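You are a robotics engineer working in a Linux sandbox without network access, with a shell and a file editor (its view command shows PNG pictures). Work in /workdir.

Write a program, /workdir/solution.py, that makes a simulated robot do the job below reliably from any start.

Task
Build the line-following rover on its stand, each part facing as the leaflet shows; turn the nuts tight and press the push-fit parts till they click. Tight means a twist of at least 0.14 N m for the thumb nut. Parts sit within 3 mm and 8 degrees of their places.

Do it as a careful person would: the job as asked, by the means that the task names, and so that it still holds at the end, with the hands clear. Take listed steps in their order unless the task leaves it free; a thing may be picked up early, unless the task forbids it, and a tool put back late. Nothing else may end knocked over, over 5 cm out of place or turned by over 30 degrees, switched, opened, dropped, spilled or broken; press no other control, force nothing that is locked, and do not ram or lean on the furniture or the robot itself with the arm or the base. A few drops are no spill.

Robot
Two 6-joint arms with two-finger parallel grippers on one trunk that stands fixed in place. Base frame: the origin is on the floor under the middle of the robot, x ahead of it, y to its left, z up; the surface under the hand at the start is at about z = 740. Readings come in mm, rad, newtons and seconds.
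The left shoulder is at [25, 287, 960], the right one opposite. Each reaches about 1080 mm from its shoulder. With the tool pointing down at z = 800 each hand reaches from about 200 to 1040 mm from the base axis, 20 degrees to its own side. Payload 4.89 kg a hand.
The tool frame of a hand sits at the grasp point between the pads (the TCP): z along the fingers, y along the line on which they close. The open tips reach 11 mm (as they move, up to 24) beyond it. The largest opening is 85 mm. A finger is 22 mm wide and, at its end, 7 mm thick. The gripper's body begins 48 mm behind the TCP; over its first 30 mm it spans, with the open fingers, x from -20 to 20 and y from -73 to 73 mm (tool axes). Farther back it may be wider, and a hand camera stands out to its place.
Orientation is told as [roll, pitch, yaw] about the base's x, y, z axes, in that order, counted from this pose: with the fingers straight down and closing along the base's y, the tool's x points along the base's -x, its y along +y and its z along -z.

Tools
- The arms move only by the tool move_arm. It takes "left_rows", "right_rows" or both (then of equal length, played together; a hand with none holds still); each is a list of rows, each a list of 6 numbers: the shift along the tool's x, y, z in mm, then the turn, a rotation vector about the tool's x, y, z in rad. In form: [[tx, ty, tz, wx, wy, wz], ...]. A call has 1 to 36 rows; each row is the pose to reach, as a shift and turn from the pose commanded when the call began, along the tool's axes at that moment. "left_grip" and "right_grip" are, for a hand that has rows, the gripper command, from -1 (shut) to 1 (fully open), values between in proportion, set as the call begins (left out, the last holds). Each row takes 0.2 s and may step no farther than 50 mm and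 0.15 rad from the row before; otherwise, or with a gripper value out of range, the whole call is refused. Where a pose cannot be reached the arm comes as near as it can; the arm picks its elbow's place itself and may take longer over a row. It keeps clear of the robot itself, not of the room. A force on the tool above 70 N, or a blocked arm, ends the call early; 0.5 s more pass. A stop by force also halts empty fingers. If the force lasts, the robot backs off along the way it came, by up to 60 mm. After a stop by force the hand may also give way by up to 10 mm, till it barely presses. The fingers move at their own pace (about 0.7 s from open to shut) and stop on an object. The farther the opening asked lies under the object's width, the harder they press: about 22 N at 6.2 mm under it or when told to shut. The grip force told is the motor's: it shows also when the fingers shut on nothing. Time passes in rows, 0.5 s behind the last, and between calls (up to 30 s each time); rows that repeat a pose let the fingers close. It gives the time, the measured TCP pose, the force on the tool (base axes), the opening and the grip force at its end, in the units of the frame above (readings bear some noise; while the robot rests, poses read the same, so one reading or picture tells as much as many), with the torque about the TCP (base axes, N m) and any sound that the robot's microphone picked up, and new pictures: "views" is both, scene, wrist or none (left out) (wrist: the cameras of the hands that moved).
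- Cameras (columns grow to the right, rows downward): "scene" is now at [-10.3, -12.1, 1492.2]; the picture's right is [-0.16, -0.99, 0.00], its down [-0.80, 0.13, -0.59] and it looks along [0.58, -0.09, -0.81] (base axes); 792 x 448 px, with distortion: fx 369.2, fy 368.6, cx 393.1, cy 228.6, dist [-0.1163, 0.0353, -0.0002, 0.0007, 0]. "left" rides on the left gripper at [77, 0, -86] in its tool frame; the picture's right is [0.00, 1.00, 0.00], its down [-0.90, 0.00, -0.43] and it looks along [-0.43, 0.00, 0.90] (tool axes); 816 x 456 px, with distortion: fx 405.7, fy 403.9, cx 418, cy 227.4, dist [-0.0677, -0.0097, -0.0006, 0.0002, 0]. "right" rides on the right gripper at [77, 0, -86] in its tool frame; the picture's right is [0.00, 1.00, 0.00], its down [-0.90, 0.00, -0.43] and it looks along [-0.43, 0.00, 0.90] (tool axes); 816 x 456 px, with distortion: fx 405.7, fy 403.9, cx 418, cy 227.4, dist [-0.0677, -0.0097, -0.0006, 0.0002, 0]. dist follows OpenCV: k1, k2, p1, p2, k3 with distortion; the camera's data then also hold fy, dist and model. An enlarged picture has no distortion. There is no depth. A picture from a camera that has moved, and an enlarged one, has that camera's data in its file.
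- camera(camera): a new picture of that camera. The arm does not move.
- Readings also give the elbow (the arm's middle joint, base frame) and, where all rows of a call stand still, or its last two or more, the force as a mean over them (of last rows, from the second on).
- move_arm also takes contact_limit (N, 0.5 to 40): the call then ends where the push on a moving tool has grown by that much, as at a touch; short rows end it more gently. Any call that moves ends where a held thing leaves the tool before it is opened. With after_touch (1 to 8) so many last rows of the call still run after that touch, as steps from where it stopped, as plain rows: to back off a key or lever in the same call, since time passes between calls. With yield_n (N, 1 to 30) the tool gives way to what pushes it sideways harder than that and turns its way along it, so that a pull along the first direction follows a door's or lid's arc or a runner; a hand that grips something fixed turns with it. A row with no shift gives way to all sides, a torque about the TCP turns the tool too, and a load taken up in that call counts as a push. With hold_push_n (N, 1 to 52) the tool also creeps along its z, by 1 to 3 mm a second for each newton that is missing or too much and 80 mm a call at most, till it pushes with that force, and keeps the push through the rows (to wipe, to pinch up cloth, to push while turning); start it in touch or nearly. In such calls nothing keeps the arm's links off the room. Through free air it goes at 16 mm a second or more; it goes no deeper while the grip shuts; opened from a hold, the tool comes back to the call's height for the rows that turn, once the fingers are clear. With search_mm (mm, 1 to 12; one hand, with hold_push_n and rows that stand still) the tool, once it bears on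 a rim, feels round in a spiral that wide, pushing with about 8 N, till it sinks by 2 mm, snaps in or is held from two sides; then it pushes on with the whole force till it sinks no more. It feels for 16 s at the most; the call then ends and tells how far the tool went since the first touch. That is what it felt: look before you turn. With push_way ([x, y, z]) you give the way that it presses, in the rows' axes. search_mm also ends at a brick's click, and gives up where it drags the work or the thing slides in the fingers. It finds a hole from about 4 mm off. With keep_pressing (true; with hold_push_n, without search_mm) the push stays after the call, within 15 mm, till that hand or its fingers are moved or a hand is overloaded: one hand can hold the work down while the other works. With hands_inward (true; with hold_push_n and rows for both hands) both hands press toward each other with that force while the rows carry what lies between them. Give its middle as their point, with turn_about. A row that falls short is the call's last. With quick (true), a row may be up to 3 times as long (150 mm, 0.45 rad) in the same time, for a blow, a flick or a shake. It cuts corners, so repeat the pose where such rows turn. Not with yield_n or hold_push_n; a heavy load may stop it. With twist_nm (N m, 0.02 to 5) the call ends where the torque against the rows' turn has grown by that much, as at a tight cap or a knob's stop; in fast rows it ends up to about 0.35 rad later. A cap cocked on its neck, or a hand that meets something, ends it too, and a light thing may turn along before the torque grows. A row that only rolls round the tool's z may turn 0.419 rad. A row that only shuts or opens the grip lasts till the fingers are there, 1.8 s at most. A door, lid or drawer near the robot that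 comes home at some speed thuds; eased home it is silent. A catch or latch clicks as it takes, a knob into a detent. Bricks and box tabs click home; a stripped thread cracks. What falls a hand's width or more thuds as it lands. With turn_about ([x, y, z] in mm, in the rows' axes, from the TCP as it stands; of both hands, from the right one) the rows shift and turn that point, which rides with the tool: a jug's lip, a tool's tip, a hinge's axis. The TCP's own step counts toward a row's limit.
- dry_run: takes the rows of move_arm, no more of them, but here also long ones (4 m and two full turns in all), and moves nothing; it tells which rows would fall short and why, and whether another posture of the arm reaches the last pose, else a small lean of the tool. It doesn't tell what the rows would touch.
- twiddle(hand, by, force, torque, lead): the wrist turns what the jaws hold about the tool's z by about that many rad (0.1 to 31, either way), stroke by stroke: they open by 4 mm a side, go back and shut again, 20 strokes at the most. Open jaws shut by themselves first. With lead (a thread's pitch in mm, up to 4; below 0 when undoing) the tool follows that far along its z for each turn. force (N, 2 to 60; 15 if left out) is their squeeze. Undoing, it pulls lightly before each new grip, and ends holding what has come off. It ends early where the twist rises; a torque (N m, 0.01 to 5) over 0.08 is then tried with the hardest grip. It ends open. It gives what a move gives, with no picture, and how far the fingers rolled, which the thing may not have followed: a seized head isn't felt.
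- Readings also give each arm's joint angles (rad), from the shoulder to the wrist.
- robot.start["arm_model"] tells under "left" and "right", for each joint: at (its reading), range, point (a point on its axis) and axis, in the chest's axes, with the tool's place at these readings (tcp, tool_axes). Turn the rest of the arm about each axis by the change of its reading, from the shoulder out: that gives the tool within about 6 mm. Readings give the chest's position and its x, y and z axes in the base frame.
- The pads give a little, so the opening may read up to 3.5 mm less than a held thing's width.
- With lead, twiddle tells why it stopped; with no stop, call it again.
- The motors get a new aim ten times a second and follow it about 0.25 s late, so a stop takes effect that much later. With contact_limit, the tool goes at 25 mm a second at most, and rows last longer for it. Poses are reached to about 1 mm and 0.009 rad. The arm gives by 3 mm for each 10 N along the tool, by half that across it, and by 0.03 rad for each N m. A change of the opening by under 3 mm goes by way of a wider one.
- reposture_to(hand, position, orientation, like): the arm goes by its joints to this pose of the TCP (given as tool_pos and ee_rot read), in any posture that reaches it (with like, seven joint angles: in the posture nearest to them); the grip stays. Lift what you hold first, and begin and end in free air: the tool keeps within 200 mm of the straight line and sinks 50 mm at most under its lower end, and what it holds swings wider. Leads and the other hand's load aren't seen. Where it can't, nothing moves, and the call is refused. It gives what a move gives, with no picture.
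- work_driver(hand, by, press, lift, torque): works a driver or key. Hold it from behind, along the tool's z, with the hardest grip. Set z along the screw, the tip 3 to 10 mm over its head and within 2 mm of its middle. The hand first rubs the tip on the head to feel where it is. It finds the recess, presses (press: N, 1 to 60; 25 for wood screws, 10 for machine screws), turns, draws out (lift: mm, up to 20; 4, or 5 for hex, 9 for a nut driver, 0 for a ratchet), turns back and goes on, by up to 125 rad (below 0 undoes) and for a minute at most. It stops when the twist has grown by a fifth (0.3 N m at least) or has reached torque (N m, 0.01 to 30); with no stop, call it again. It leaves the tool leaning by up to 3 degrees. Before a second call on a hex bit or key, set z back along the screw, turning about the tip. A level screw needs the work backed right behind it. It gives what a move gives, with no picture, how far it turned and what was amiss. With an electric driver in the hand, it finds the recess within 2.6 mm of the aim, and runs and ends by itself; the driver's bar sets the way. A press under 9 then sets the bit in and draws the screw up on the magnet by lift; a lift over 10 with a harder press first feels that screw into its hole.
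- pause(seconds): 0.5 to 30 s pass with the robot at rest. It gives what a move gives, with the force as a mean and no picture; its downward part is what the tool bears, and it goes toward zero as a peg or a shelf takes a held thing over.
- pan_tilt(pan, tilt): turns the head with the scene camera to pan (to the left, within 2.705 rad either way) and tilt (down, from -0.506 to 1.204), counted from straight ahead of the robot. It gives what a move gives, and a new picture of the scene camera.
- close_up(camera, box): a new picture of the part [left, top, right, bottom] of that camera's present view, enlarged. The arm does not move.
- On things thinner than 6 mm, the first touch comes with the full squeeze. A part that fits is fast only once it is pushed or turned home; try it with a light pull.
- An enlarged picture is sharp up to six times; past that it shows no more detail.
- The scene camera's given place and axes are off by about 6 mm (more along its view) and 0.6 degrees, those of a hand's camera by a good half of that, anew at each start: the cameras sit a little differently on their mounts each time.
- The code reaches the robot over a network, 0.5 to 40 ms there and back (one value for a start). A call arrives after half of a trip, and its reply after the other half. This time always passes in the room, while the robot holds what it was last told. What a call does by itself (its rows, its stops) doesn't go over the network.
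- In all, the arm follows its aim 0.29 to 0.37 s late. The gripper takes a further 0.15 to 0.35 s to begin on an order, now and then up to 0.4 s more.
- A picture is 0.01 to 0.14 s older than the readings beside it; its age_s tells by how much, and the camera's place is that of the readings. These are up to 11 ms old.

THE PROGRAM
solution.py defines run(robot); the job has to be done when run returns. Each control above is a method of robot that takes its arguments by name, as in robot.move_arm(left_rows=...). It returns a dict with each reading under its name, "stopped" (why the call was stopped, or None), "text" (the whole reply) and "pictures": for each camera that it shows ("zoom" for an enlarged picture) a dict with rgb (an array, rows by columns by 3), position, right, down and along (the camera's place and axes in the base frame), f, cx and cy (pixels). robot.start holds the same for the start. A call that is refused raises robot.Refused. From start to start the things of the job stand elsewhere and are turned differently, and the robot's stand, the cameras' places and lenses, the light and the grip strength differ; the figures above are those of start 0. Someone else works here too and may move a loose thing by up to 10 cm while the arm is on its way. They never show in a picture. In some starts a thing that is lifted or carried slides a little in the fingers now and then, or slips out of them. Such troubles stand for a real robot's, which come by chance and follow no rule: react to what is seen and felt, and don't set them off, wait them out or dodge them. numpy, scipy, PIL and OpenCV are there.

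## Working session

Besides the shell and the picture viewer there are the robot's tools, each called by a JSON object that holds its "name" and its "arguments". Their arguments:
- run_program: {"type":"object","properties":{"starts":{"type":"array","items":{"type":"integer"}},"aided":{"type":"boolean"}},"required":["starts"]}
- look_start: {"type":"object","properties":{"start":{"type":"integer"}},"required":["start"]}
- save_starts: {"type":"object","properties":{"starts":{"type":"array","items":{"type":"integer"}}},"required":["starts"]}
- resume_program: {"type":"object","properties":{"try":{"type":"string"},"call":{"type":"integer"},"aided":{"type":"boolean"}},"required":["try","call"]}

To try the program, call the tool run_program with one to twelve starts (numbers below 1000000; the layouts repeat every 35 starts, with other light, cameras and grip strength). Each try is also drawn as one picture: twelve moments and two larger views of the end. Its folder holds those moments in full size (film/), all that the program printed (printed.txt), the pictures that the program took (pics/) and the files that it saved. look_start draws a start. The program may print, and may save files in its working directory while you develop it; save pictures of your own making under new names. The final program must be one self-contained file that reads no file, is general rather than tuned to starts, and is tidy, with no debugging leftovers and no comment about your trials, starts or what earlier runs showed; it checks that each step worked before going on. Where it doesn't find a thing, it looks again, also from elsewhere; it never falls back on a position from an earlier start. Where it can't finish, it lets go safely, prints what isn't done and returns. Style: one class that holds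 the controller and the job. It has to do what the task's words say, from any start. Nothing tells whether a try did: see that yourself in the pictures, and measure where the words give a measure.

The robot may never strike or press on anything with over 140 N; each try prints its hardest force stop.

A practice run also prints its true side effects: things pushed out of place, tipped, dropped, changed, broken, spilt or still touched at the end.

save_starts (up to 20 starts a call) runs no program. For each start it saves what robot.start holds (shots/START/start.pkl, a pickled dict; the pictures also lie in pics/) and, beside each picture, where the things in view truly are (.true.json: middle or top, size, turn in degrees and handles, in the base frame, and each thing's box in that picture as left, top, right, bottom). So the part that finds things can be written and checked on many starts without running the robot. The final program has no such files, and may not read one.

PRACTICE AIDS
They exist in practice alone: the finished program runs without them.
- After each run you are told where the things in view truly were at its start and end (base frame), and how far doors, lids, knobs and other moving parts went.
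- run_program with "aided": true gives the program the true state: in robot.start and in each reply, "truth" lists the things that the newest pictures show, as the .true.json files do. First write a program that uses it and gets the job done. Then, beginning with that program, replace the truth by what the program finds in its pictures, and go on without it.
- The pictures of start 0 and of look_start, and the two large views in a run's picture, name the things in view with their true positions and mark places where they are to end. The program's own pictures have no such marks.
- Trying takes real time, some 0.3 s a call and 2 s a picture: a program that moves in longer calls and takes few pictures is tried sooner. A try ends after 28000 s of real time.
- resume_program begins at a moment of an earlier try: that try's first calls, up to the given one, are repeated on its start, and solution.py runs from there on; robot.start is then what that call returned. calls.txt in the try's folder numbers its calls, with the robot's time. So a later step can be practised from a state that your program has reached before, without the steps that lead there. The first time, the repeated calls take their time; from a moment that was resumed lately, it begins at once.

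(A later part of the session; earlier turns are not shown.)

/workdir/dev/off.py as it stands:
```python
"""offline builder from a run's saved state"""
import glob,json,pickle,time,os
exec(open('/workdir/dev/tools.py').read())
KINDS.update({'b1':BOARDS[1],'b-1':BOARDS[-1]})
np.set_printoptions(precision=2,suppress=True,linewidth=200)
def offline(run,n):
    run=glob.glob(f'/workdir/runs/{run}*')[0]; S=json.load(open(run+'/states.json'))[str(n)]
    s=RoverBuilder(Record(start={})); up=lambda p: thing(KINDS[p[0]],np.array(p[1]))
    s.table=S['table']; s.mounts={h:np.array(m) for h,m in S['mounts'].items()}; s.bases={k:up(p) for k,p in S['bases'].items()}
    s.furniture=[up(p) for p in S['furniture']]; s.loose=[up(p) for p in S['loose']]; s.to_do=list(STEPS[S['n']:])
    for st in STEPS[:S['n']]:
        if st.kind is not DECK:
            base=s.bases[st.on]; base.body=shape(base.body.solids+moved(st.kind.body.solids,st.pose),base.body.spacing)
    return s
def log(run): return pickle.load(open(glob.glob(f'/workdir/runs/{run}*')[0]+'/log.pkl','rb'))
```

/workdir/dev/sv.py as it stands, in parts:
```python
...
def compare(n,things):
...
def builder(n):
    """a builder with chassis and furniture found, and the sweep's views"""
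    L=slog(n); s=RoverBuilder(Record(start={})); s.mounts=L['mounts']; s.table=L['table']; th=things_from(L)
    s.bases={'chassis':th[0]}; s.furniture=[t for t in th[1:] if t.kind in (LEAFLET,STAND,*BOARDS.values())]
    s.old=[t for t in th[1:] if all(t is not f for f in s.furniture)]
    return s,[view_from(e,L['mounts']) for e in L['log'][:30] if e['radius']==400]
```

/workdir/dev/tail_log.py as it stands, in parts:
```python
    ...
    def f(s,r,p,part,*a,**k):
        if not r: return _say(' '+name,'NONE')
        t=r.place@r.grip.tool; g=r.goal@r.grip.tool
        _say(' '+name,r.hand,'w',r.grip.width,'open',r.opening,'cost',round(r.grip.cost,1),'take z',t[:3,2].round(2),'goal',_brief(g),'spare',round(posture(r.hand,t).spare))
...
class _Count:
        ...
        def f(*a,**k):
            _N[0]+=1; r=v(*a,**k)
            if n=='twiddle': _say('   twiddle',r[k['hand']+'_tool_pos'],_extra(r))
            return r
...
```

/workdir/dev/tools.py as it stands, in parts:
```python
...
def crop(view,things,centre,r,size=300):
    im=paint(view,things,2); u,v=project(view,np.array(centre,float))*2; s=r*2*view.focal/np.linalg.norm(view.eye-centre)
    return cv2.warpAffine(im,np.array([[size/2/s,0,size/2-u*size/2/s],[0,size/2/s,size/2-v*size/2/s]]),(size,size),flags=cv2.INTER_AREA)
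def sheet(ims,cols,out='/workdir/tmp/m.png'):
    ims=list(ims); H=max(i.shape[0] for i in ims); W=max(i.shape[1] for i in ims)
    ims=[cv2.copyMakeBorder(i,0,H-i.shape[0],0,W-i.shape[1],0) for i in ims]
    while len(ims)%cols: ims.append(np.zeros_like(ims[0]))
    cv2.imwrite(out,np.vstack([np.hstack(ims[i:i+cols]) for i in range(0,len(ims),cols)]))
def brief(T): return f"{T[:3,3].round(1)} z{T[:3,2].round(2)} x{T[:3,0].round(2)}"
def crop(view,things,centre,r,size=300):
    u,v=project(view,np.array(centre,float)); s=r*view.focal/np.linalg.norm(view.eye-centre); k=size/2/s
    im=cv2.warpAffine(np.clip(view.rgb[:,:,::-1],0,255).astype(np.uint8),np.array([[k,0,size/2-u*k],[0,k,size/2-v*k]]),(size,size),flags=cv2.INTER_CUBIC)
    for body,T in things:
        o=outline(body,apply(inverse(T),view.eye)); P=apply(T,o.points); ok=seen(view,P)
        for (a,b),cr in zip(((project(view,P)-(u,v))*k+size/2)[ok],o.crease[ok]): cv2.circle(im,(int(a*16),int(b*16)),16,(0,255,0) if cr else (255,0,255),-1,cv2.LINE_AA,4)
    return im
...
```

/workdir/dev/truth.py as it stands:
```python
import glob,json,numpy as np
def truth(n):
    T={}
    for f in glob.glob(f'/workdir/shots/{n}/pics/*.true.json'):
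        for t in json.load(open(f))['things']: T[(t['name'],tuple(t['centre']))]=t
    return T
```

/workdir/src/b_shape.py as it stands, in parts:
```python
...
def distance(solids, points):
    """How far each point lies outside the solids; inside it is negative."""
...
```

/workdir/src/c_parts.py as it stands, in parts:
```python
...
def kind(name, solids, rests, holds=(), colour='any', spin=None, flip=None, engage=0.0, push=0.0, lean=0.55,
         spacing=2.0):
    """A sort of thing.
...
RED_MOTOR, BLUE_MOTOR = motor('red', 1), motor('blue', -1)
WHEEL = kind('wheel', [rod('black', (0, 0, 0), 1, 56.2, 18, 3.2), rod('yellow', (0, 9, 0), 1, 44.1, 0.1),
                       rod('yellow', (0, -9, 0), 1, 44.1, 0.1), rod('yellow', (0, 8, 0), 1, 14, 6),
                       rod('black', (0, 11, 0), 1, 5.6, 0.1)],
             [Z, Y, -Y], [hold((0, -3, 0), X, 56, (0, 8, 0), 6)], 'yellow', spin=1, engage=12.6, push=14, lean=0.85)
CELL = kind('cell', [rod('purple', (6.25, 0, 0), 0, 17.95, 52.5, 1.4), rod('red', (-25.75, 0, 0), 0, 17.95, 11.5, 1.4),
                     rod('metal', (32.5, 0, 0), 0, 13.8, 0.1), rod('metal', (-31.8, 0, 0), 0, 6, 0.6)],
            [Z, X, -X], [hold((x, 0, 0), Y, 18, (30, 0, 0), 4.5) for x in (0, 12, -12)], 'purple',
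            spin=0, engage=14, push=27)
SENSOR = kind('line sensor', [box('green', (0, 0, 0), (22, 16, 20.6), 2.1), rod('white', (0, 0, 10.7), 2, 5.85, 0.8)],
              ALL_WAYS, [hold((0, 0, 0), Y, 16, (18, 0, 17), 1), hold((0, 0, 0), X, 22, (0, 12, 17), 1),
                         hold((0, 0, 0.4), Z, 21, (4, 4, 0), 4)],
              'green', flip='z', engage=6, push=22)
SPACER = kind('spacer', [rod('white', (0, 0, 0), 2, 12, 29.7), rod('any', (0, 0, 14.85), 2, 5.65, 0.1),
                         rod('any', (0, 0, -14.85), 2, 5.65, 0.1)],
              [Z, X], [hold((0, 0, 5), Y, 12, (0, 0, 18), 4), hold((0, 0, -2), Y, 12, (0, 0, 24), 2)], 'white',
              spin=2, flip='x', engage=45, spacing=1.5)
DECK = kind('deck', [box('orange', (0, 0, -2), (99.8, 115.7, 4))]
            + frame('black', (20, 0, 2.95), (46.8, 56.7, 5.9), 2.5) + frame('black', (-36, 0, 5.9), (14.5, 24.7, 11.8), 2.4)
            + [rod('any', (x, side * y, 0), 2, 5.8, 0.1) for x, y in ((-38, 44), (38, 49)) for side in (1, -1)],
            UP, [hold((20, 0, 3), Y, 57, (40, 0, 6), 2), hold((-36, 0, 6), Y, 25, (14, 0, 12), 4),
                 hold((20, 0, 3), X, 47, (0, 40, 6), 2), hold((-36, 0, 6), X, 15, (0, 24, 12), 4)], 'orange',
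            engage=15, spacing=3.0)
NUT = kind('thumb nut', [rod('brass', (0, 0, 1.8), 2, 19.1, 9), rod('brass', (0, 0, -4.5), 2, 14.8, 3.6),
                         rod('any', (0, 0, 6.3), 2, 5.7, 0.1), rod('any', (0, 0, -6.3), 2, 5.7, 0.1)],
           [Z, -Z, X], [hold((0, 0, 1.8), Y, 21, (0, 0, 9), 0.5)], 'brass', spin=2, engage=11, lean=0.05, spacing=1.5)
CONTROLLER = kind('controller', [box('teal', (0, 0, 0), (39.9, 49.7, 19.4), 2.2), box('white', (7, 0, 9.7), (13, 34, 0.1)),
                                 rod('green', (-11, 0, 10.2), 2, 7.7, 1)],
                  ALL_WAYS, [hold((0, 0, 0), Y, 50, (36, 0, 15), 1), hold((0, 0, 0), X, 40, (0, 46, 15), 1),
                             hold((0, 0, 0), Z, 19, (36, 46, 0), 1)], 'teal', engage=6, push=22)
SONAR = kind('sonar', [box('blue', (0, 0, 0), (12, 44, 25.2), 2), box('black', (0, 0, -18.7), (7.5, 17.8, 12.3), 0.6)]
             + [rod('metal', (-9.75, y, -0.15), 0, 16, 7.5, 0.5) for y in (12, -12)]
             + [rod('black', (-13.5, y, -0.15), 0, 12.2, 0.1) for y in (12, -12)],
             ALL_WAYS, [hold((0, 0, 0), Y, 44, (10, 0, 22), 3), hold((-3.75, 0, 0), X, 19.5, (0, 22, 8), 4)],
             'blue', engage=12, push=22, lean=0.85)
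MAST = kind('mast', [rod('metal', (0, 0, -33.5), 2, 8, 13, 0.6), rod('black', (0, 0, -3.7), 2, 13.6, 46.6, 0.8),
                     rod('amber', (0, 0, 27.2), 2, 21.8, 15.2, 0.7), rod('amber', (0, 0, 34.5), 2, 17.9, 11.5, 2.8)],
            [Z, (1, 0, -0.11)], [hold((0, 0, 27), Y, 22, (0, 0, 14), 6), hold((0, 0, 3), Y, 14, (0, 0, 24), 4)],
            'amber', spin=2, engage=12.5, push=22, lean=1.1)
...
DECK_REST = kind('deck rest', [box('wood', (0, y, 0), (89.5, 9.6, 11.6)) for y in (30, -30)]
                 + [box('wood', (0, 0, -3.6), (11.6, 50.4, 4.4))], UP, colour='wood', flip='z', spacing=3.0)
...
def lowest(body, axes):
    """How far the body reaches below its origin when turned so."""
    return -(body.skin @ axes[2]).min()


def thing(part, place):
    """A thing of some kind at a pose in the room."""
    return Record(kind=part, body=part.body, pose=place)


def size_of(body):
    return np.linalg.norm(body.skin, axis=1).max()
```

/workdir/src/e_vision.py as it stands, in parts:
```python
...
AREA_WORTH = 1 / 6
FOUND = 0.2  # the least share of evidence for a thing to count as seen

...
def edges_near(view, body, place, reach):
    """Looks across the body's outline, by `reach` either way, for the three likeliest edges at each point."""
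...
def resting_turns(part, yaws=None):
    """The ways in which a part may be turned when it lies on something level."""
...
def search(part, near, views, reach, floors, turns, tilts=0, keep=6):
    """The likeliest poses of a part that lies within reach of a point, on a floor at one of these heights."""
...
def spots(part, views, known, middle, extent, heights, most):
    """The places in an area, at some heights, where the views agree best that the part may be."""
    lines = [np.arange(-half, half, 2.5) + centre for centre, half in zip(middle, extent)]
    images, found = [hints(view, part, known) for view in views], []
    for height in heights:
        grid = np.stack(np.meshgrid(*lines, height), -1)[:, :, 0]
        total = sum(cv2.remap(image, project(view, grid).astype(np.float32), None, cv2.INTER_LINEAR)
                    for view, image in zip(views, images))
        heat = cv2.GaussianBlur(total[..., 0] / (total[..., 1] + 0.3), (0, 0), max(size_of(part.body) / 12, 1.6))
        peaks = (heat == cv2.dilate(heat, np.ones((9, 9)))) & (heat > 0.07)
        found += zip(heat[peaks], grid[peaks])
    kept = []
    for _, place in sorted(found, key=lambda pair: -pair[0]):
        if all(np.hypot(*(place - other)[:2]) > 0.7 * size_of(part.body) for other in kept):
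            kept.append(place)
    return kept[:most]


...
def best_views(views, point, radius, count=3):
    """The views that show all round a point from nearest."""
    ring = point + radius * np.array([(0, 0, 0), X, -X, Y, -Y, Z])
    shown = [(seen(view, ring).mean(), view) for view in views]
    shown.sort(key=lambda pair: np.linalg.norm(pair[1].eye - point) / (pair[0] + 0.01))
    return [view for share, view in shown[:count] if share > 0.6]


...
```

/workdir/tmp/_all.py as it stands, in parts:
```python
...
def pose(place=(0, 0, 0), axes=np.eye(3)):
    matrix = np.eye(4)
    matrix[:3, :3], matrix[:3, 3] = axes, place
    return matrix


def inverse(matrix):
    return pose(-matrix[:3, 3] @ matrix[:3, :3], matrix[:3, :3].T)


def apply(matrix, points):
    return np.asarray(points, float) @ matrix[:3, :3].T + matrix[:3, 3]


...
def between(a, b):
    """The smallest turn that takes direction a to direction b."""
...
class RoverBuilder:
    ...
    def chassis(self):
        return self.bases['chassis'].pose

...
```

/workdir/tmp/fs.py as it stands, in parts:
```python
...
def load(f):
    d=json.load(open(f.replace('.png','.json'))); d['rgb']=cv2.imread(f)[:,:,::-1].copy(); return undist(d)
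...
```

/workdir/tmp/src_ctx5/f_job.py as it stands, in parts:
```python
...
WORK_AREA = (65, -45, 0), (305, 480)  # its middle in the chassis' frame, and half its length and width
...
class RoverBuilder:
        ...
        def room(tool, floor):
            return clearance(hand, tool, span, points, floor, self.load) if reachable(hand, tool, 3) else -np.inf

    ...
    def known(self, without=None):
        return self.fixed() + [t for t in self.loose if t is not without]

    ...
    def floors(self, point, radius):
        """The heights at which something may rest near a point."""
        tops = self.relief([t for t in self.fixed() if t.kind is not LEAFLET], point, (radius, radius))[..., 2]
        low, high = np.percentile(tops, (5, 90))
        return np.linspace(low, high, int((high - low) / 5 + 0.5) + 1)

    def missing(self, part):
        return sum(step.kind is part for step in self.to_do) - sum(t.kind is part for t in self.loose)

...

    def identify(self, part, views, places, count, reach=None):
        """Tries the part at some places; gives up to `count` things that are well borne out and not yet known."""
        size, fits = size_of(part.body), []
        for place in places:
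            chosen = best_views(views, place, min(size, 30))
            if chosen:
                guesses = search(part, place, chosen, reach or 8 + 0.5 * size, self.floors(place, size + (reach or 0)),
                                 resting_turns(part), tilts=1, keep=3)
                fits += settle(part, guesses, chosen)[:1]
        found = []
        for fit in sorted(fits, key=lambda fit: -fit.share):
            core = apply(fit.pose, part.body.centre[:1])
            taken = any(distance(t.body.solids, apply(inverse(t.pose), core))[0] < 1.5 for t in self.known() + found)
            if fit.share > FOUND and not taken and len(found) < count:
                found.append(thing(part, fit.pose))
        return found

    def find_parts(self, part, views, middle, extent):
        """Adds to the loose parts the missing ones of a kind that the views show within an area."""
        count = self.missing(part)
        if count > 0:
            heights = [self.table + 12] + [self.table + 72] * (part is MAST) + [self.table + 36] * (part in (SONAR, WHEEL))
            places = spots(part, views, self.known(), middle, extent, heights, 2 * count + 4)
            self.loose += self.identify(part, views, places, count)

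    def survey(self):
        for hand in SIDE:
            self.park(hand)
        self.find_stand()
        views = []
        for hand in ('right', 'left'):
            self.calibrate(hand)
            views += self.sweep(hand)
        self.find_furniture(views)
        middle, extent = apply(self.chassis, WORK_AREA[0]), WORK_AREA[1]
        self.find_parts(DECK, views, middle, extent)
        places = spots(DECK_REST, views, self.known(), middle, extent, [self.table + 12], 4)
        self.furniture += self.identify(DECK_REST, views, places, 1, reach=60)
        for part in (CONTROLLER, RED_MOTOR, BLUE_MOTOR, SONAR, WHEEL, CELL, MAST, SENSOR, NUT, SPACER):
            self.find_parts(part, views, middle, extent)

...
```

View /workdir/tmp/m.png

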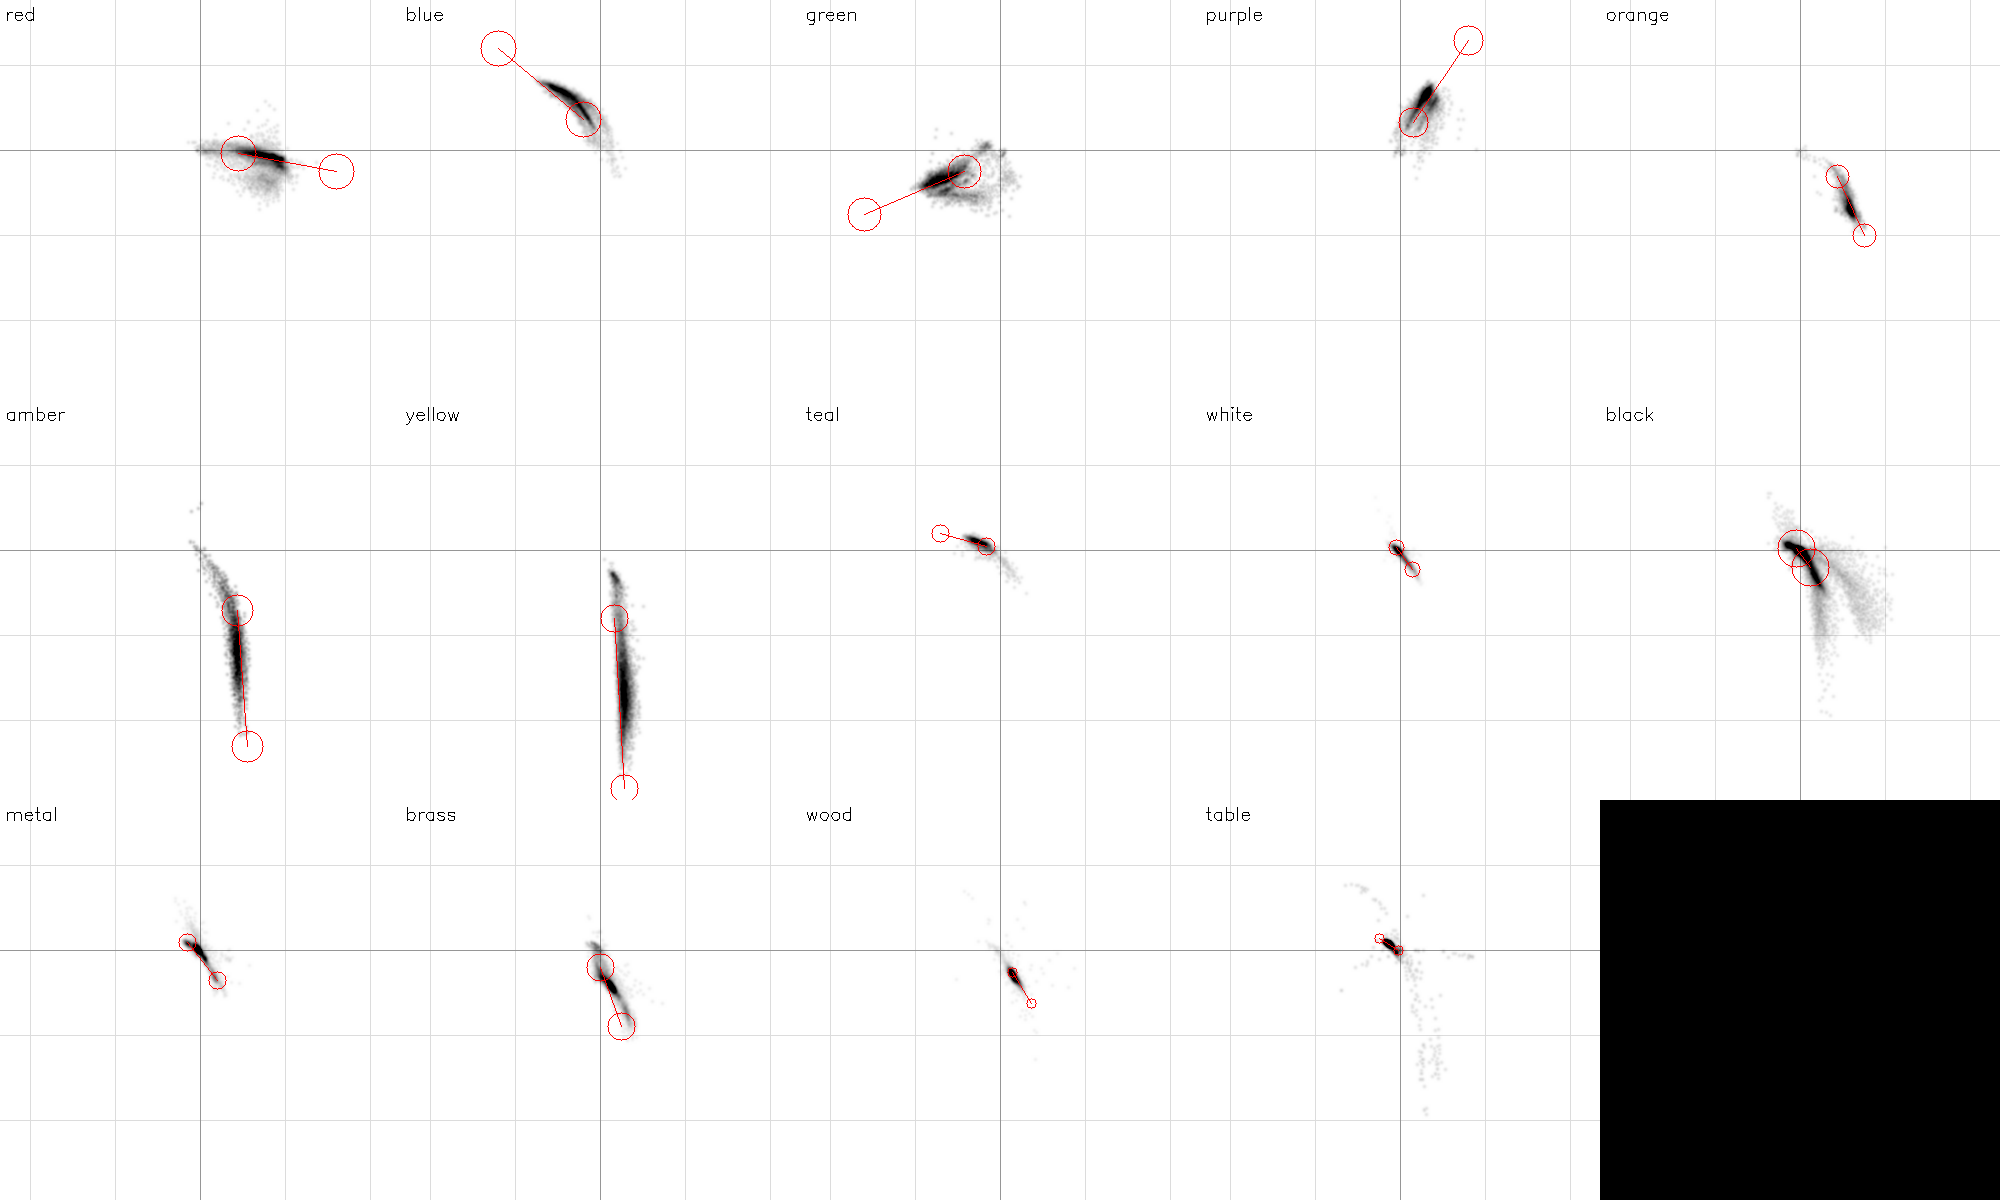

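```bash
cd /workdir && python - <<'E'
p='src/f_job.py'; s=open(p).read()
a=s.index("    def identify("); b=s.index("    def survey(")
s=s[:a]+'''    def identify(self, part, views, places, count, reach=None):
        """Tries the part at some places in turn; gives up to `count` new things that are well borne out."""
        size, fits, found = size_of(part.body), [], []
        for tried, place in enumerate(places):
            chosen = best_views(views, place, min(size, 30))
            if chosen:
                guesses = search(part, place, chosen, reach or 8 + 0.5 * size, self.floors(place, size + (reach or 0)),
                                 resting_turns(part), tilts=1, keep=3)
                fits, found = fits + settle(part, guesses, chosen)[:1], []
            for fit in sorted(fits, key=lambda fit: -fit.share):
                if fit.share > FOUND and len(found) < count and self.vacant(part, fit.pose, found):
                    found.append(thing(part, fit.pose, share=fit.share))
            if len(found) == count and found[-1].share > CERTAIN - 0.008 * tried:
                break
        return found

    def vacant(self, part, place, others):
        """Whether a part at a pose would be clear of the known things and of some others."""
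        core = apply(place, part.body.centre[:1])
        return all(distance(t.body.solids, apply(inverse(t.pose), core))[0] > 1.5 for t in self.known() + others)

    def find_parts(self, part, views, middle, extent):
        """Adds to the loose parts the missing ones of a kind that the views show within an area."""
        count = self.missing(part)
        if count > 0:
            tops = sorted({lowest(part.body, -between(up, Z)) + lowest(part.body, between(up, Z)) for up in part.rests})
            heights = self.table + np.array([12] + [0.6 * tops[-1] + 12] * (part in (SONAR, WHEEL, SPACER))
                                            + [72] * (part is MAST))
            self.loose += self.identify(part, views, spots(part, views, self.known(), middle, extent, heights,
                                                           6 * count + 4), count)

'''+s[b:]
s=s.replace("""            tops = sorted({lowest(part.body, -between(up, Z)) + lowest(part.body, between(up, Z)) for up in part.rests})
            heights = self.table + np.array([12] + [0.6 * tops[-1] + 12] * (part in (SONAR, WHEEL, SPACER))
                                            + [72] * (part is MAST))
            self.loose += self.identify(part, views, spots(part, views, self.known(), middle, extent, heights,
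                                                           6 * count + 4), count)
""","""            heights = self.table + np.array([12] + [32] * (part in (SONAR, WHEEL, SPACER)) + [72] * (part is MAST))
            places = spots(part, views, self.known(), middle, extent, heights, 6 * count + 4)
            self.loose += self.identify(part, views, places, count)
""")
s=s.replace("""                fits, found = fits + settle(part, guesses, chosen)[:1], []
            for fit in""","""                fits += settle(part, guesses, chosen)[:1]
            found = []
            for fit in""")
open(p,'w').write(s)
p='src/c_parts.py'; s=open(p).read()
s=s.replace('''def thing(part, place):
    """A thing of some kind at a pose in the room."""
    return Record(kind=part, body=part.body, pose=place)''','''def thing(part, place, share=1.0):
    """A thing of some kind at a pose in the room, and the share of evidence that there is for it."""
    return Record(kind=part, body=part.body, pose=place, share=share)''')
open(p,'w').write(s)
p='src/e_vision.py'; s=open(p).read()
s=s.replace("FOUND = 0.2  # the least share of evidence for a thing to count as seen","FOUND, CERTAIN = 0.2, 0.5  # the shares of evidence at which a thing counts as seen, and as beyond doubt")
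open(p,'w').write(s)
E
cat > tmp/sv1.py <<'E'
exec(open('/workdir/dev/sv.py').read())
import sys
_settle=settle; TR=[]
def settle(part,g,v,*a):
    r=_settle(part,g,v,*a); TR.append(r[0]); return r
for n in map(int,sys.argv[1:]):
    s,V=builder(n); t0=time.process_time(); out=[]
    middle, extent = apply(s.chassis, WORK_AREA[0]), WORK_AREA[1]
    for part in (DECK,DECK_REST,CONTROLLER, RED_MOTOR, BLUE_MOTOR, SONAR, WHEEL, CELL, MAST, SENSOR, NUT, SPACER):
        TR.clear()
        if part is DECK_REST:
            s.furniture += s.identify(DECK_REST, V, spots(DECK_REST, V, s.known(), middle, extent, [s.table + 12], 4), 1, reach=60)
        else: s.find_parts(part,V,middle,extent)
        got=[t for t in s.known() if t.kind is part]
        out.append(part.name[:6]+':'+' '.join(f"{'*' if any(f.pose is t.pose for t in got) else ''}{f.share*100:.0f}" for f in TR))
    print(n,f'{time.process_time()-t0:.0f}s',' | '.join(out),compare(n,[(t.kind.name,t.pose) for t in s.loose if 'motor' not in t.kind.name]),flush=True)
    pickle.dump([(t.kind.name,t.pose,t.share) for t in s.known()],open(f'tmp/sv_{n}.pkl','wb'))
E
export OMP_NUM_THREADS=1 OPENBLAS_NUM_THREADS=1; (python tmp/sv1.py 0 1 2 3 4 5 6 7 8 9 > tmp/o1.txt 2>&1 &  python tmp/sv1.py 10 11 12 13 14 15 16 18 19 > tmp/o2.txt 2>&1; wait); cat tmp/o1.txt tmp/o2.txt
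```

```text
Still running in the background as job /tmp/bash_jobs.1000/cdb1cb61525a (pid 5495).
```

```bash
cd /workdir && sleep 200; cat tmp/o1.txt tmp/o2.txt
```

```text
0 98s deck:*83 | deck r:*63 | contro:*53 | red mo:*64 | blue m:23 *60 | sonar:*72 | wheel:*71 *66 | cell:*75 *76 | mast:*60 | line s:*84 *64 | thumb :*51 *71 *29 *63 6 -3 -3 -5 0 7 -1 -3 22 4 21 -2 22 11 15 15 11 -10 3 -1 -9 -13 2 8 | spacer:4 *60 -2 5 -2 11 4 13 18 13 *44 29 29 *44 *52 ['thumb nut@[ 413. -287.  748.] d=158']
1 77s deck:*83 | deck r:11 43 14 *43 | contro:*63 | red mo:*63 | blue m:*66 | sonar:*71 | wheel:*80 *71 | cell:*78 *80 | mast:1 *73 | line s:*87 *75 | thumb :*68 *72 *69 *50 | spacer:*63 0 4 -5 7 *69 7 -0 -0 *36 24 *54 10 3 31 10 30 8 31 ['thumb nut@[ 542. -424.  747.] d=114']
2 79s deck:*83 | deck r:*48 47 47 | contro:*73 | red mo:-14 *65 | blue m:14 *69 | sonar:*71 | wheel:*69 *78 | cell:*72 *73 | mast:*62 | line s:*79 *75 | thumb :*69 *41 *77 0 -2 -7 2 *48 -4 -3 -0 -5 -2 | spacer:-3 7 -3 -1 9 -3 -1 2 *52 *50 *57 *54 ['thumb nut@[ 551. -321.  747.] d=72']
3 72s deck:*80 | deck r:*61 | contro:*70 | red mo:*72 | blue m:18 *58 | sonar:*70 | wheel:*67 *76 | cell:*80 *70 | mast:4 *62 | line s:*84 *80 | thumb :*84 *69 *84 *69 | spacer:*58 6 3 *74 11 6 *38 *54 -3 7 29 -2 28 31 -2 26 ['thumb nut@[ 627. -248.  751.] d=106']
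4 82s deck:*76 | deck r:16 16 19 *75 | contro:*59 | red mo:0 -2 *75 | blue m:16 *72 | sonar:*77 | wheel:*72 *75 | cell:*77 *74 | mast:*61 | line s:*75 *70 | thumb :*62 *54 *68 16 *48 | spacer:*55 9 3 3 16 4 20 6 *63 *75 *37 24 27 9 27 34 27 ['thumb nut@[ 487. -119.  747.] d=164']
5 82s deck:*82 | deck r:16 *21 | contro:*69 | red mo:*62 | blue m:*63 | sonar:*56 | wheel:*69 *66 | cell:*70 *69 | mast:*59 | line s:*69 *76 | thumb :*51 *47 *63 2 *40 14 1 2 7 10 2 -5 -13 2 | spacer:22 *68 3 9 9 19 16 12 34 *45 11 *44 *35 0 2 11 -23 11 23 22 19 ['thumb nut@[ 529. -273.  755.] d=94', 'spacer@[367. 320. 748.] d=101']
6 49s deck:*45 | deck r:*26 23 8 8 | contro:*52 | red mo:-4 *56 | blue m:*73 | sonar:*65 | wheel:*63 *69 | cell:*67 *51 | mast:*61 | line s:*80 *80 | thumb :*69 *61 *44 11 *51 -2 -12 -5 -0 | spacer:*43 4 9 10 1 10 12 14 15 *44 *67 *45 ['deck@[727. 160. 754.] d=6', 'thumb nut@[ 535. -505.  747.] d=186']
7 64s deck:*82 | deck r:17 5 16 11 | contro:48 -28 48 *48 | red mo:*69 | blue m:*67 | sonar:*61 | wheel:*77 *68 | cell:*73 *75 | mast:*69 | line s:*73 *66 | thumb :4 *47 *62 *55 6 10 13 *48 | spacer:9 18 *60 *65 -6 10 6 -4 1 10 8 *36 5 10 18 9 32 12 29 10 *55 ['thumb nut@[619. -95. 747.] d=209']
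8 71s deck:*82 | deck r:3 2 -34 -32 | contro:*80 | red mo:-13 -15 *67 | blue m:10 *64 | sonar:*69 | wheel:*56 *66 | cell:*73 *73 | mast:*57 | line s:*55 *69 | thumb :*82 *45 *59 *55 19 9 -13 | spacer:27 *46 *44 4 *38 -5 7 1 10 3 *62 9 -1 38 26 25 23 ['thumb nut@[ 593. -409.  747.] d=286']
9 112s deck:*83 | deck r:*23 18 13 -5 | contro:*38 -30 -17 -15 -15 -7 -23 -22 -11 -16 | red mo:2 -6 *62 | blue m:12 *71 | sonar:*62 | wheel:*70 *69 | cell:*72 *79 | mast:*63 | line s:*74 *73 | thumb :*77 *65 -2 1 *40 -5 -0 13 2 13 35 21 *40 15 | spacer:-0 24 -2 6 *70 6 *71 11 10 16 *41 *42 2 ['thumb nut@[ 742. -271.  748.] d=116', 'thumb nut@[433. 507. 749.] d=675']
10 68s deck:*86 | deck r:12 16 -13 10 | contro:*57 | red mo:*55 | blue m:*71 | sonar:*64 | wheel:*74 *73 | cell:*77 *77 | mast:*73 | line s:*88 *82 | thumb :*74 *75 *65 12 *48 | spacer:*63 4 -2 9 -3 8 -1 8 *65 *60 *70 ['thumb nut@[ 704. -207.  749.] d=193']
11 76s deck:*78 | deck r:*68 | contro:*50 | red mo:-5 *65 | blue m:*63 | sonar:*69 | wheel:*70 *65 | cell:*76 *85 | mast:-9 -7 -4 *62 | line s:*84 *72 | thumb :*68 *58 *71 5 7 *63 | spacer:*62 *53 *53 28 2 -3 8 4 17 1 *51 ['thumb nut@[ 755. -451.  746.] d=178']
12 83s deck:*80 | deck r:30 *30 | contro:*61 | red mo:*61 | blue m:*68 | sonar:*66 | wheel:*71 *60 | cell:*76 *69 | mast:-8 *55 | line s:*73 *86 | thumb :*65 *37 *53 3 *38 12 -2 11 4 13 -15 -8 -11 -17 13 -12 -11 | spacer:3 *49 1 10 16 17 49 37 4 *40 23 *42 9 25 36 *38 34 ['thumb nut@[ 587. -276.  754.] d=131', 'spacer@[ 417. -105.  747.] d=446']
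13 82s deck:*83 | deck r:*24 12 14 20 | contro:*55 | red mo:*72 | blue m:11 *70 | sonar:*66 | wheel:*67 *69 | cell:*64 *72 | mast:*56 | line s:*74 *79 | thumb :*66 *57 *42 -2 *45 13 4 15 -1 12 4 | spacer:39 -3 *47 0 18 13 7 5 15 *35 *79 10 *48 24 48 22 19 18 21 9 19 ['thumb nut@[ 561. -121.  748.] d=292']
14 107s deck:*78 | deck r:*26 24 9 8 | contro:*59 | red mo:-10 -18 *61 | blue m:30 *67 | sonar:*78 | wheel:*69 *64 | cell:*80 *62 | mast:1 *58 | line s:*89 *79 | thumb :*73 *59 6 4 35 *62 2 19 -2 14 19 20 6 *35 -1 -2 -6 20 7 16 | spacer:14 8 *56 -5 2 18 5 2 *33 8 1 *58 12 8 25 *42 3 13 11 13 6 9 5 ['thumb nut@[ 657. -333.  755.] d=140', 'thumb nut@[485. 454. 755.] d=527']
15 81s deck:*36 | deck r:*65 | contro:*67 | red mo:-5 *61 | blue m:9 *62 | sonar:*64 | wheel:*70 *67 | cell:*74 *84 | mast:16 7 9 *68 | line s:*87 *73 | thumb :*71 *68 *78 -1 2 19 1 2 -1 -0 *68 | spacer:*41 *46 29 0 4 8 20 -2 36 5 29 10 11 *38 *37 27 25 ['deck@[1001.   89.  766.] d=15', 'thumb nut@[ 536. -399.  748.] d=217', 'spacer@[519. 322. 754.] d=226', 'spacer@[518. -77. 754.] d=351']
16 52s deck:*72 | deck r:3 *55 | contro:*65 | red mo:-16 -18 *49 | blue m:12 *64 | sonar:*70 | wheel:*69 *67 | cell:*74 *71 | mast:-11 *54 | line s:*77 *70 | thumb :*70 *59 *47 5 *52 | spacer:32 24 *52 5 -3 -5 4 10 25 3 7 *68 6 9 8 15 24 *38 25 *39 ['thumb nut@[ 652. -246.  756.] d=200', 'spacer@[ 517. -302.  747.] d=444', 'spacer@[ 517. -334.  749.] d=476']
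18 61s deck:*79 | deck r:18 19 *52 | contro:*53 | red mo:*74 | blue m:*71 | sonar:*63 | wheel:*68 *81 | cell:*73 *77 | mast:7 *73 | line s:*85 *89 | thumb :*67 -1 25 *47 -2 *38 4 -5 -5 2 21 *48 -3 11 -0 19 | spacer:*61 3 20 *59 10 -5 *63 *46 ['thumb nut@[710.  -2. 743.] d=127']
19 77s deck:*73 | deck r:9 12 *58 | contro:*60 | red mo:1 -10 *66 | blue m:29 *74 | sonar:*78 | wheel:*68 *67 | cell:*74 *67 | mast:8 -3 -3 *63 | line s:*74 *75 | thumb :*77 *55 *57 -1 -3 5 *59 | spacer:*54 *59 *55 7 -4 -1 30 18 -4 27 -2 5 32 8 8 5 26 17 *41 ['thumb nut@[ 827. -150.  754.] d=48', 'spacer@[ 518. -279.  751.] d=516']
```

```bash
cd /workdir && cat > tmp/sv2.py <<'E'
exec(open('/workdir/dev/sv.py').read())
import sys
ims=[]
for n in (5,12,15,16,19,9,14,18):
    s,V=builder(n); F=pickle.load(open(f'tmp/sv_{n}.pkl','rb')); T=list(truth(n).values())
    todo=[]
    for name,key in (('spacer','spacer'),('thumb nut','nut')):
        ours=[(P,sh) for nm,P,sh in F if nm==name]; tr=[t for t in T if key in t['name']]
        for P,sh in ours:
            if min(np.linalg.norm(P[:3,3]-t['centre']) for t in tr)>6 and (key=='spacer' or n in(9,14,18)): todo.append((f'{n} F {sh:.2f}',P[:3,3],[(KINDS[name].body,P)]))
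        for t in tr:
            if min(np.linalg.norm(P[:3,3]-t['centre']) for P,_ in ours)>6: todo.append((f'{n} miss {key}',np.array(t['centre']),[])); print(n,t['name'],t['centre'],t['size'])
    for txt,c,th in todo:
        for v in best_views(V,c,15)[:2]:
            im=crop(v,th,c,40,200); cv2.putText(im,txt,(3,15),0,.5,(0,0,255)); ims.append(im)
sheet(ims,8)
E
python tmp/sv2.py
```

```text
5 long spacer [692.0, 173.0, 755.0] [12.0, 12.0, 30.0]
12 long spacer [454.0, 447.0, 755.0] [12.0, 12.0, 30.0]
15 long spacer [860.0, 225.0, 755.0] [12.0, 12.0, 30.0]
15 long spacer [975.0, 201.0, 755.0] [12.0, 12.0, 30.0]
16 long spacer [758.0, 239.0, 763.0] [12.0, 12.0, 30.0]
16 long spacer [797.0, 94.0, 746.0] [12.0, 12.0, 30.0]
19 long spacer [863.0, 303.0, 755.0] [12.0, 12.0, 30.0]
9 thumb nut [605.0, -145.0, 754.0] [21.0, 21.0, 13.0]
14 thumb nut [558.0, -68.0, 750.0] [21.0, 21.0, 13.0]
```

View /workdir/tmp/m.png

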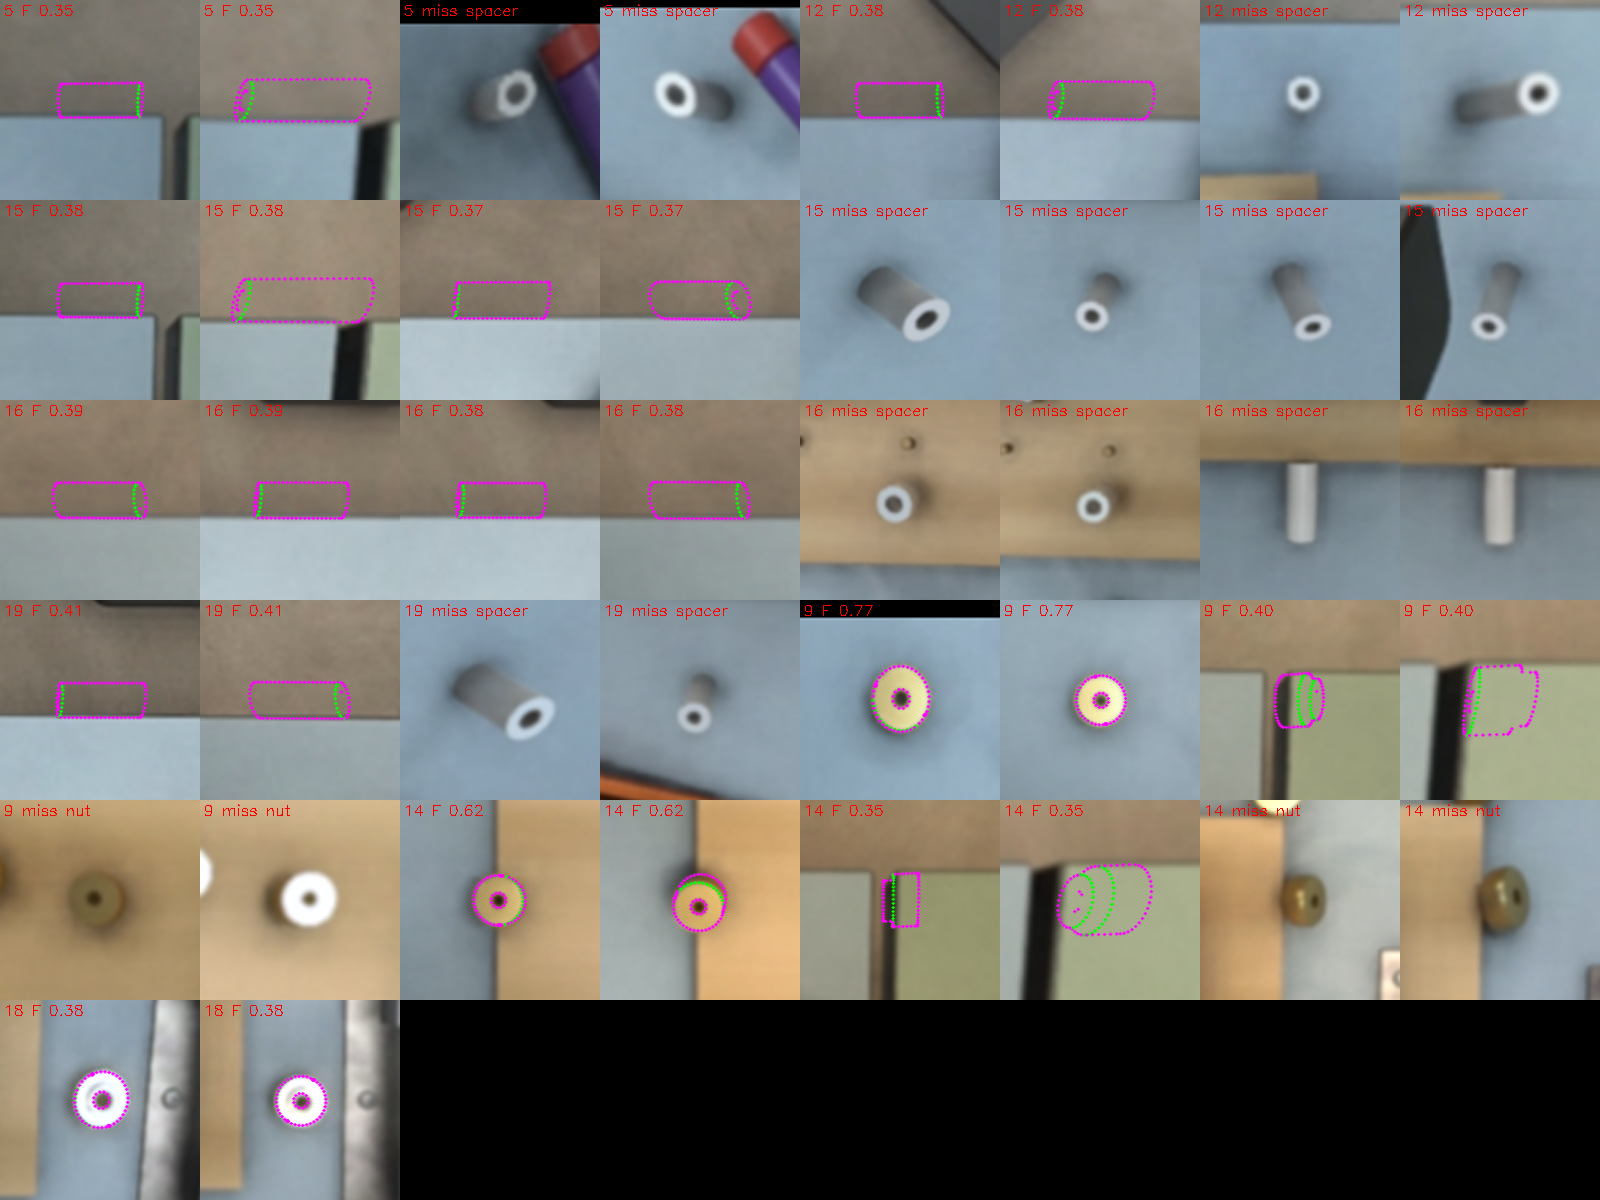

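```bash
cd /workdir && python - <<'E'
p='src/e_vision.py'; s=open(p).read()
s=s.replace("""        peaks = (heat == cv2.dilate(heat, np.ones((9, 9)))) & (heat > 0.07)
""","""        long = 2 * int(size_of(part.body) / 2.5) + 15
        heat -= np.maximum(*[cv2.morphologyEx(heat, cv2.MORPH_OPEN, np.ones(size)) for size in ((1, long), (long, 1))])
        peaks = (heat == cv2.dilate(heat, np.ones((9, 9)))) & (heat > 0.04)
""")
open(p,'w').write(s)
E
cat > tmp/sv3.py <<'E'
exec(open('/workdir/dev/sv.py').read())
import sys
def eshare(body,place,views,slack=.35):
    t=a=0
    for view in views:
        e=edges_near(view,body,place,3*slack)
        if e: near=np.exp(-0.5*e.found**2/(slack**2+e.grain**2)); t+=(2*np.minimum(e.worth*near,.8).max(1)-.6)@e.length; a+=e.length.sum()
    return t/max(a,1)
for n in map(int,sys.argv[1:]):
    s,V=builder(n); F=pickle.load(open(f'tmp/sv_{n}.pkl','rb')); T=list(truth(n).values())
    s.loose=[thing(KINDS[nm],P) for nm,P,sh in F if nm not in('chassis','stand','board','leaflet','spacer','thumb nut')]
    middle, extent = apply(s.chassis, WORK_AREA[0]), WORK_AREA[1]; out=[]
    for part,key in ((NUT,'nut'),(SPACER,'spacer')):
        pl=np.array(spots(part,V,s.known(),middle,extent,s.table+np.array([12]+[32]*(part is SPACER)),60))
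        tr=[np.array(t['centre']) for t in T if key in t['name']]
        out.append((key,sorted(int(np.argmax(np.r_[np.hypot(*(pl-c)[:,:2].T)<14,True])) for c in tr),len(pl)))
        ours=[(P,sh) for nm,P,sh in F if nm==part.name]
        out.append(' '.join(f"{'' if min(np.linalg.norm(P[:3,3]-c) for c in tr)<6 else 'F'}{sh*100:.0f}/{100*eshare(part.body,P,best_views(V,P[:3,3],15)):.0f}" for P,sh in ours))
        if part is NUT: s.loose+=[thing(NUT,P) for P,sh in ours]
    print(n,s.chassis[:2,3].round(),*out,'| others min edge',min(round(eshare(t.body,t.pose,best_views(V,t.pose[:3,3],15)),2) for t in s.loose if t.kind not in(NUT,DECK_REST)),flush=True)
E
export OMP_NUM_THREADS=1 OPENBLAS_NUM_THREADS=1; (python tmp/sv3.py 0 1 2 3 4 5 6 7 8 9 > tmp/o1.txt 2>&1 &  python tmp/sv3.py 10 11 12 13 14 15 16 18 19 > tmp/o2.txt 2>&1; wait); cat tmp/o1.txt tmp/o2.txt
```

```text
0 [585. -10.] ('nut', [1, 2, 3], 60) F71/74 63/68 51/58 29/39 ('spacer', [0, 3, 12, 17], 60) 60/71 52/63 44/52 44/58 | others min edge 0.59
1 [685. -10.] ('nut', [1, 2, 3], 60) 72/78 69/72 F68/70 50/53 ('spacer', [0, 4, 6, 7], 60) 69/68 63/72 54/58 36/56 | others min edge 0.69
2 [585.  90.] ('nut', [1, 2, 3], 60) 77/82 F69/75 48/56 41/51 ('spacer', [1, 6, 8, 16], 60) 57/63 54/59 52/62 50/62 | others min edge 0.68
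3 [735. 140.] ('nut', [0, 2, 4], 60) 84/58 84/84 69/73 F69/69 ('spacer', [0, 1, 2, 10], 60) 74/77 58/61 54/63 38/53 | others min edge 0.57
4 [685.  40.] ('nut', [0, 1, 3], 60) F68/67 62/59 54/58 48/50 ('spacer', [1, 3, 8, 10], 60) 75/72 63/66 55/60 37/53 | others min edge 0.7
5 [585. -60.] ('nut', [0, 2, 3], 60) F63/61 51/51 47/56 40/38 ('spacer', [0, 3, 6, 7], 60) 68/70 45/59 44/58 F35/7 | others min edge 0.56
6 [585. -60.] ('nut', [1, 2, 3], 60) 69/77 F61/67 51/32 44/52 ('spacer', [0, 3, 4, 10], 60) 67/69 45/60 44/56 43/32 | others min edge 0.13
7 [685. -10.] ('nut', [0, 1, 4], 60) 62/68 55/65 F48/45 47/50 ('spacer', [3, 8, 12, 21], 60) 65/67 60/70 55/60 36/50 | others min edge 0.61
8 [585. -10.] ('nut', [0, 1, 2], 60) 82/82 59/59 F55/57 45/55 ('spacer', [0, 5, 7, 8], 60) 62/70 46/61 44/58 38/54 | others min edge 0.52
9 [635.  90.] ('nut', [1, 2, 5], 60) F77/74 65/60 F40/7 40/42 ('spacer', [3, 4, 5, 6], 60) 71/82 70/76 42/56 41/56 | others min edge 0.59
10 [635. -10.] ('nut', [0, 1, 4], 60) 75/77 74/76 F65/72 48/56 ('spacer', [0, 4, 7, 10], 60) 70/71 65/70 63/67 60/71 | others min edge 0.65
11 [735. -10.] ('nut', [1, 3, 5], 60) F71/73 68/60 63/64 58/60 ('spacer', [0, 3, 5, 8], 60) 62/67 53/64 53/52 51/56 | others min edge 0.59
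12 [635.  90.] ('nut', [0, 1, 2], 60) 65/60 F53/57 38/40 37/46 ('spacer', [0, 3, 9, 12], 60) 49/48 42/55 40/53 F38/11 | others min edge 0.55
13 [735. -10.] ('nut', [1, 2, 6], 60) F66/55 57/60 45/53 42/40 ('spacer', [0, 1, 8, 12], 60) 79/76 48/48 47/37 35/52 | others min edge 0.53
14 [685.  40.] ('nut', [0, 1, 8], 60) 73/75 F62/68 59/58 F35/3 ('spacer', [2, 3, 11, 12], 60) 58/50 56/66 42/34 33/44 | others min edge 0.59
15 [735. -60.] ('nut', [0, 1, 10], 60) F78/81 71/73 68/68 68/70 ('spacer', [0, 2, 3, 7], 60) 46/46 41/58 F38/5 F37/8 | others min edge 0.19
16 [735. -60.] ('nut', [0, 1, 2], 60) 70/67 59/45 F52/59 47/47 ('spacer', [0, 1, 4, 13], 60) 68/64 52/57 F39/-4 F38/6 | others min edge 0.55
18 [685.  90.] ('nut', [0, 4, 5], 60) 67/60 48/44 47/46 F38/54 ('spacer', [1, 2, 5, 13], 60) 63/73 61/46 59/64 46/60 | others min edge 0.62
19 [735. -10.] ('nut', [1, 3, 10], 60) F77/74 59/68 57/63 55/58 ('spacer', [0, 1, 5, 8], 60) 59/67 55/62 54/61 F41/8 | others min edge 0.6
```

```bash
cd /workdir && cat > tmp/sv2.py <<'E'
exec(open('/workdir/dev/sv.py').read())
import sys
ims=[]
for n in (1,5,6,7,8,9,10,12,13,14,15,16):
    s,V=builder(n); F=pickle.load(open(f'tmp/sv_{n}.pkl','rb'))
    th=[(KINDS[nm].body,P) for nm,P,sh in F if nm.startswith('deck')]; c=[P for nm,P,sh in F if nm=='deck'][0][:3,3]
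    print(n,[(nm,brief(P)) for nm,P,sh in F if nm.startswith('deck')])
    for v in best_views(V,c,30)[:2]:
        im=crop(v,th,c,130,300); cv2.putText(im,str(n),(3,15),0,.5,(0,0,255)); ims.append(im)
sheet(ims,6)
E
python tmp/sv2.py
```

```text
1 [('deck rest', '[868.2 176.7 746.6] z[-0.01 -0.    1.  ] x[0.89 0.45 0.01]'), ('deck', '[932.6 189.2 753.8] z[0.14 0.07 0.99] x[-0.76 -0.63  0.15]')]
5 [('deck rest', '[730.   82.9 748.1] z[-0.03 -0.01  1.  ] x[0.88 0.47 0.03]'), ('deck', '[790.4 104.9 754.1] z[0.12 0.06 0.99] x[-0.04 -1.    0.06]')]
6 [('deck rest', '[341.7 379.2 758.6] z[-0.24 -0.16  0.96] x[0.04 0.98 0.18]'), ('deck', '[727.6 160.2 750.4] z[-0.08  0.03  1.  ] x[ 0.17 -0.99  0.04]')]
7 [('deck', '[883.2 196.4 755.6] z[ 0.16 -0.08  0.98] x[-0.29 -0.96 -0.03]')]
8 [('deck', '[786.3 151.8 756.6] z[ 0.   -0.01  1.  ] x[-0.04 -1.   -0.01]')]
9 [('deck rest', '[389.7 556.6 760.1] z[ 0.06 -0.17  0.98] x[0.04 0.99 0.17]'), ('deck', '[778.  287.2 756.7] z[0.01 0.   1.  ] x[ 0.2   0.98 -0.01]')]
10 [('deck', '[771.6 202.  756.5] z[-0.  0.  1.] x[-1.   -0.05 -0.  ]')]
12 [('deck rest', '[821.  286.  746.1] z[-0.   -0.01  1.  ] x[-0.99  0.16 -0.  ]'), ('deck', '[880.3 261.5 753.4] z[ 0.14 -0.03  0.99] x[ 0.24 -0.97 -0.07]')]
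13 [('deck rest', '[491.  434.7 760.2] z[-0.24 -0.07  0.97] x[0.01 1.   0.07]'), ('deck', '[876.4 198.  755.7] z[-0. -0.  1.] x[1. 0. 0.]')]
14 [('deck rest', '[442.5 488.7 761.7] z[-0.24 -0.14  0.96] x[0.03 0.99 0.16]'), ('deck', '[930.2 265.4 754. ] z[ 0.13 -0.05  0.99] x[-0.84 -0.53  0.08]')]
15 [('deck rest', '[919.2  91.5 747.2] z[0.   0.01 1.  ] x[ 0.99  0.14 -0.  ]'), ('deck', '[1000.8   88.6  762.4] z[0.16 0.08 0.98] x[ 0.01 -1.    0.08]')]
16 [('deck rest', '[914.9 167.7 748.6] z[ 0.02 -0.01  1.  ] x[ 0.94  0.33 -0.01]'), ('deck', '[927.8 258.6 752.3] z[-0.04  0.11  0.99] x[-0.57  0.82 -0.11]')]
```

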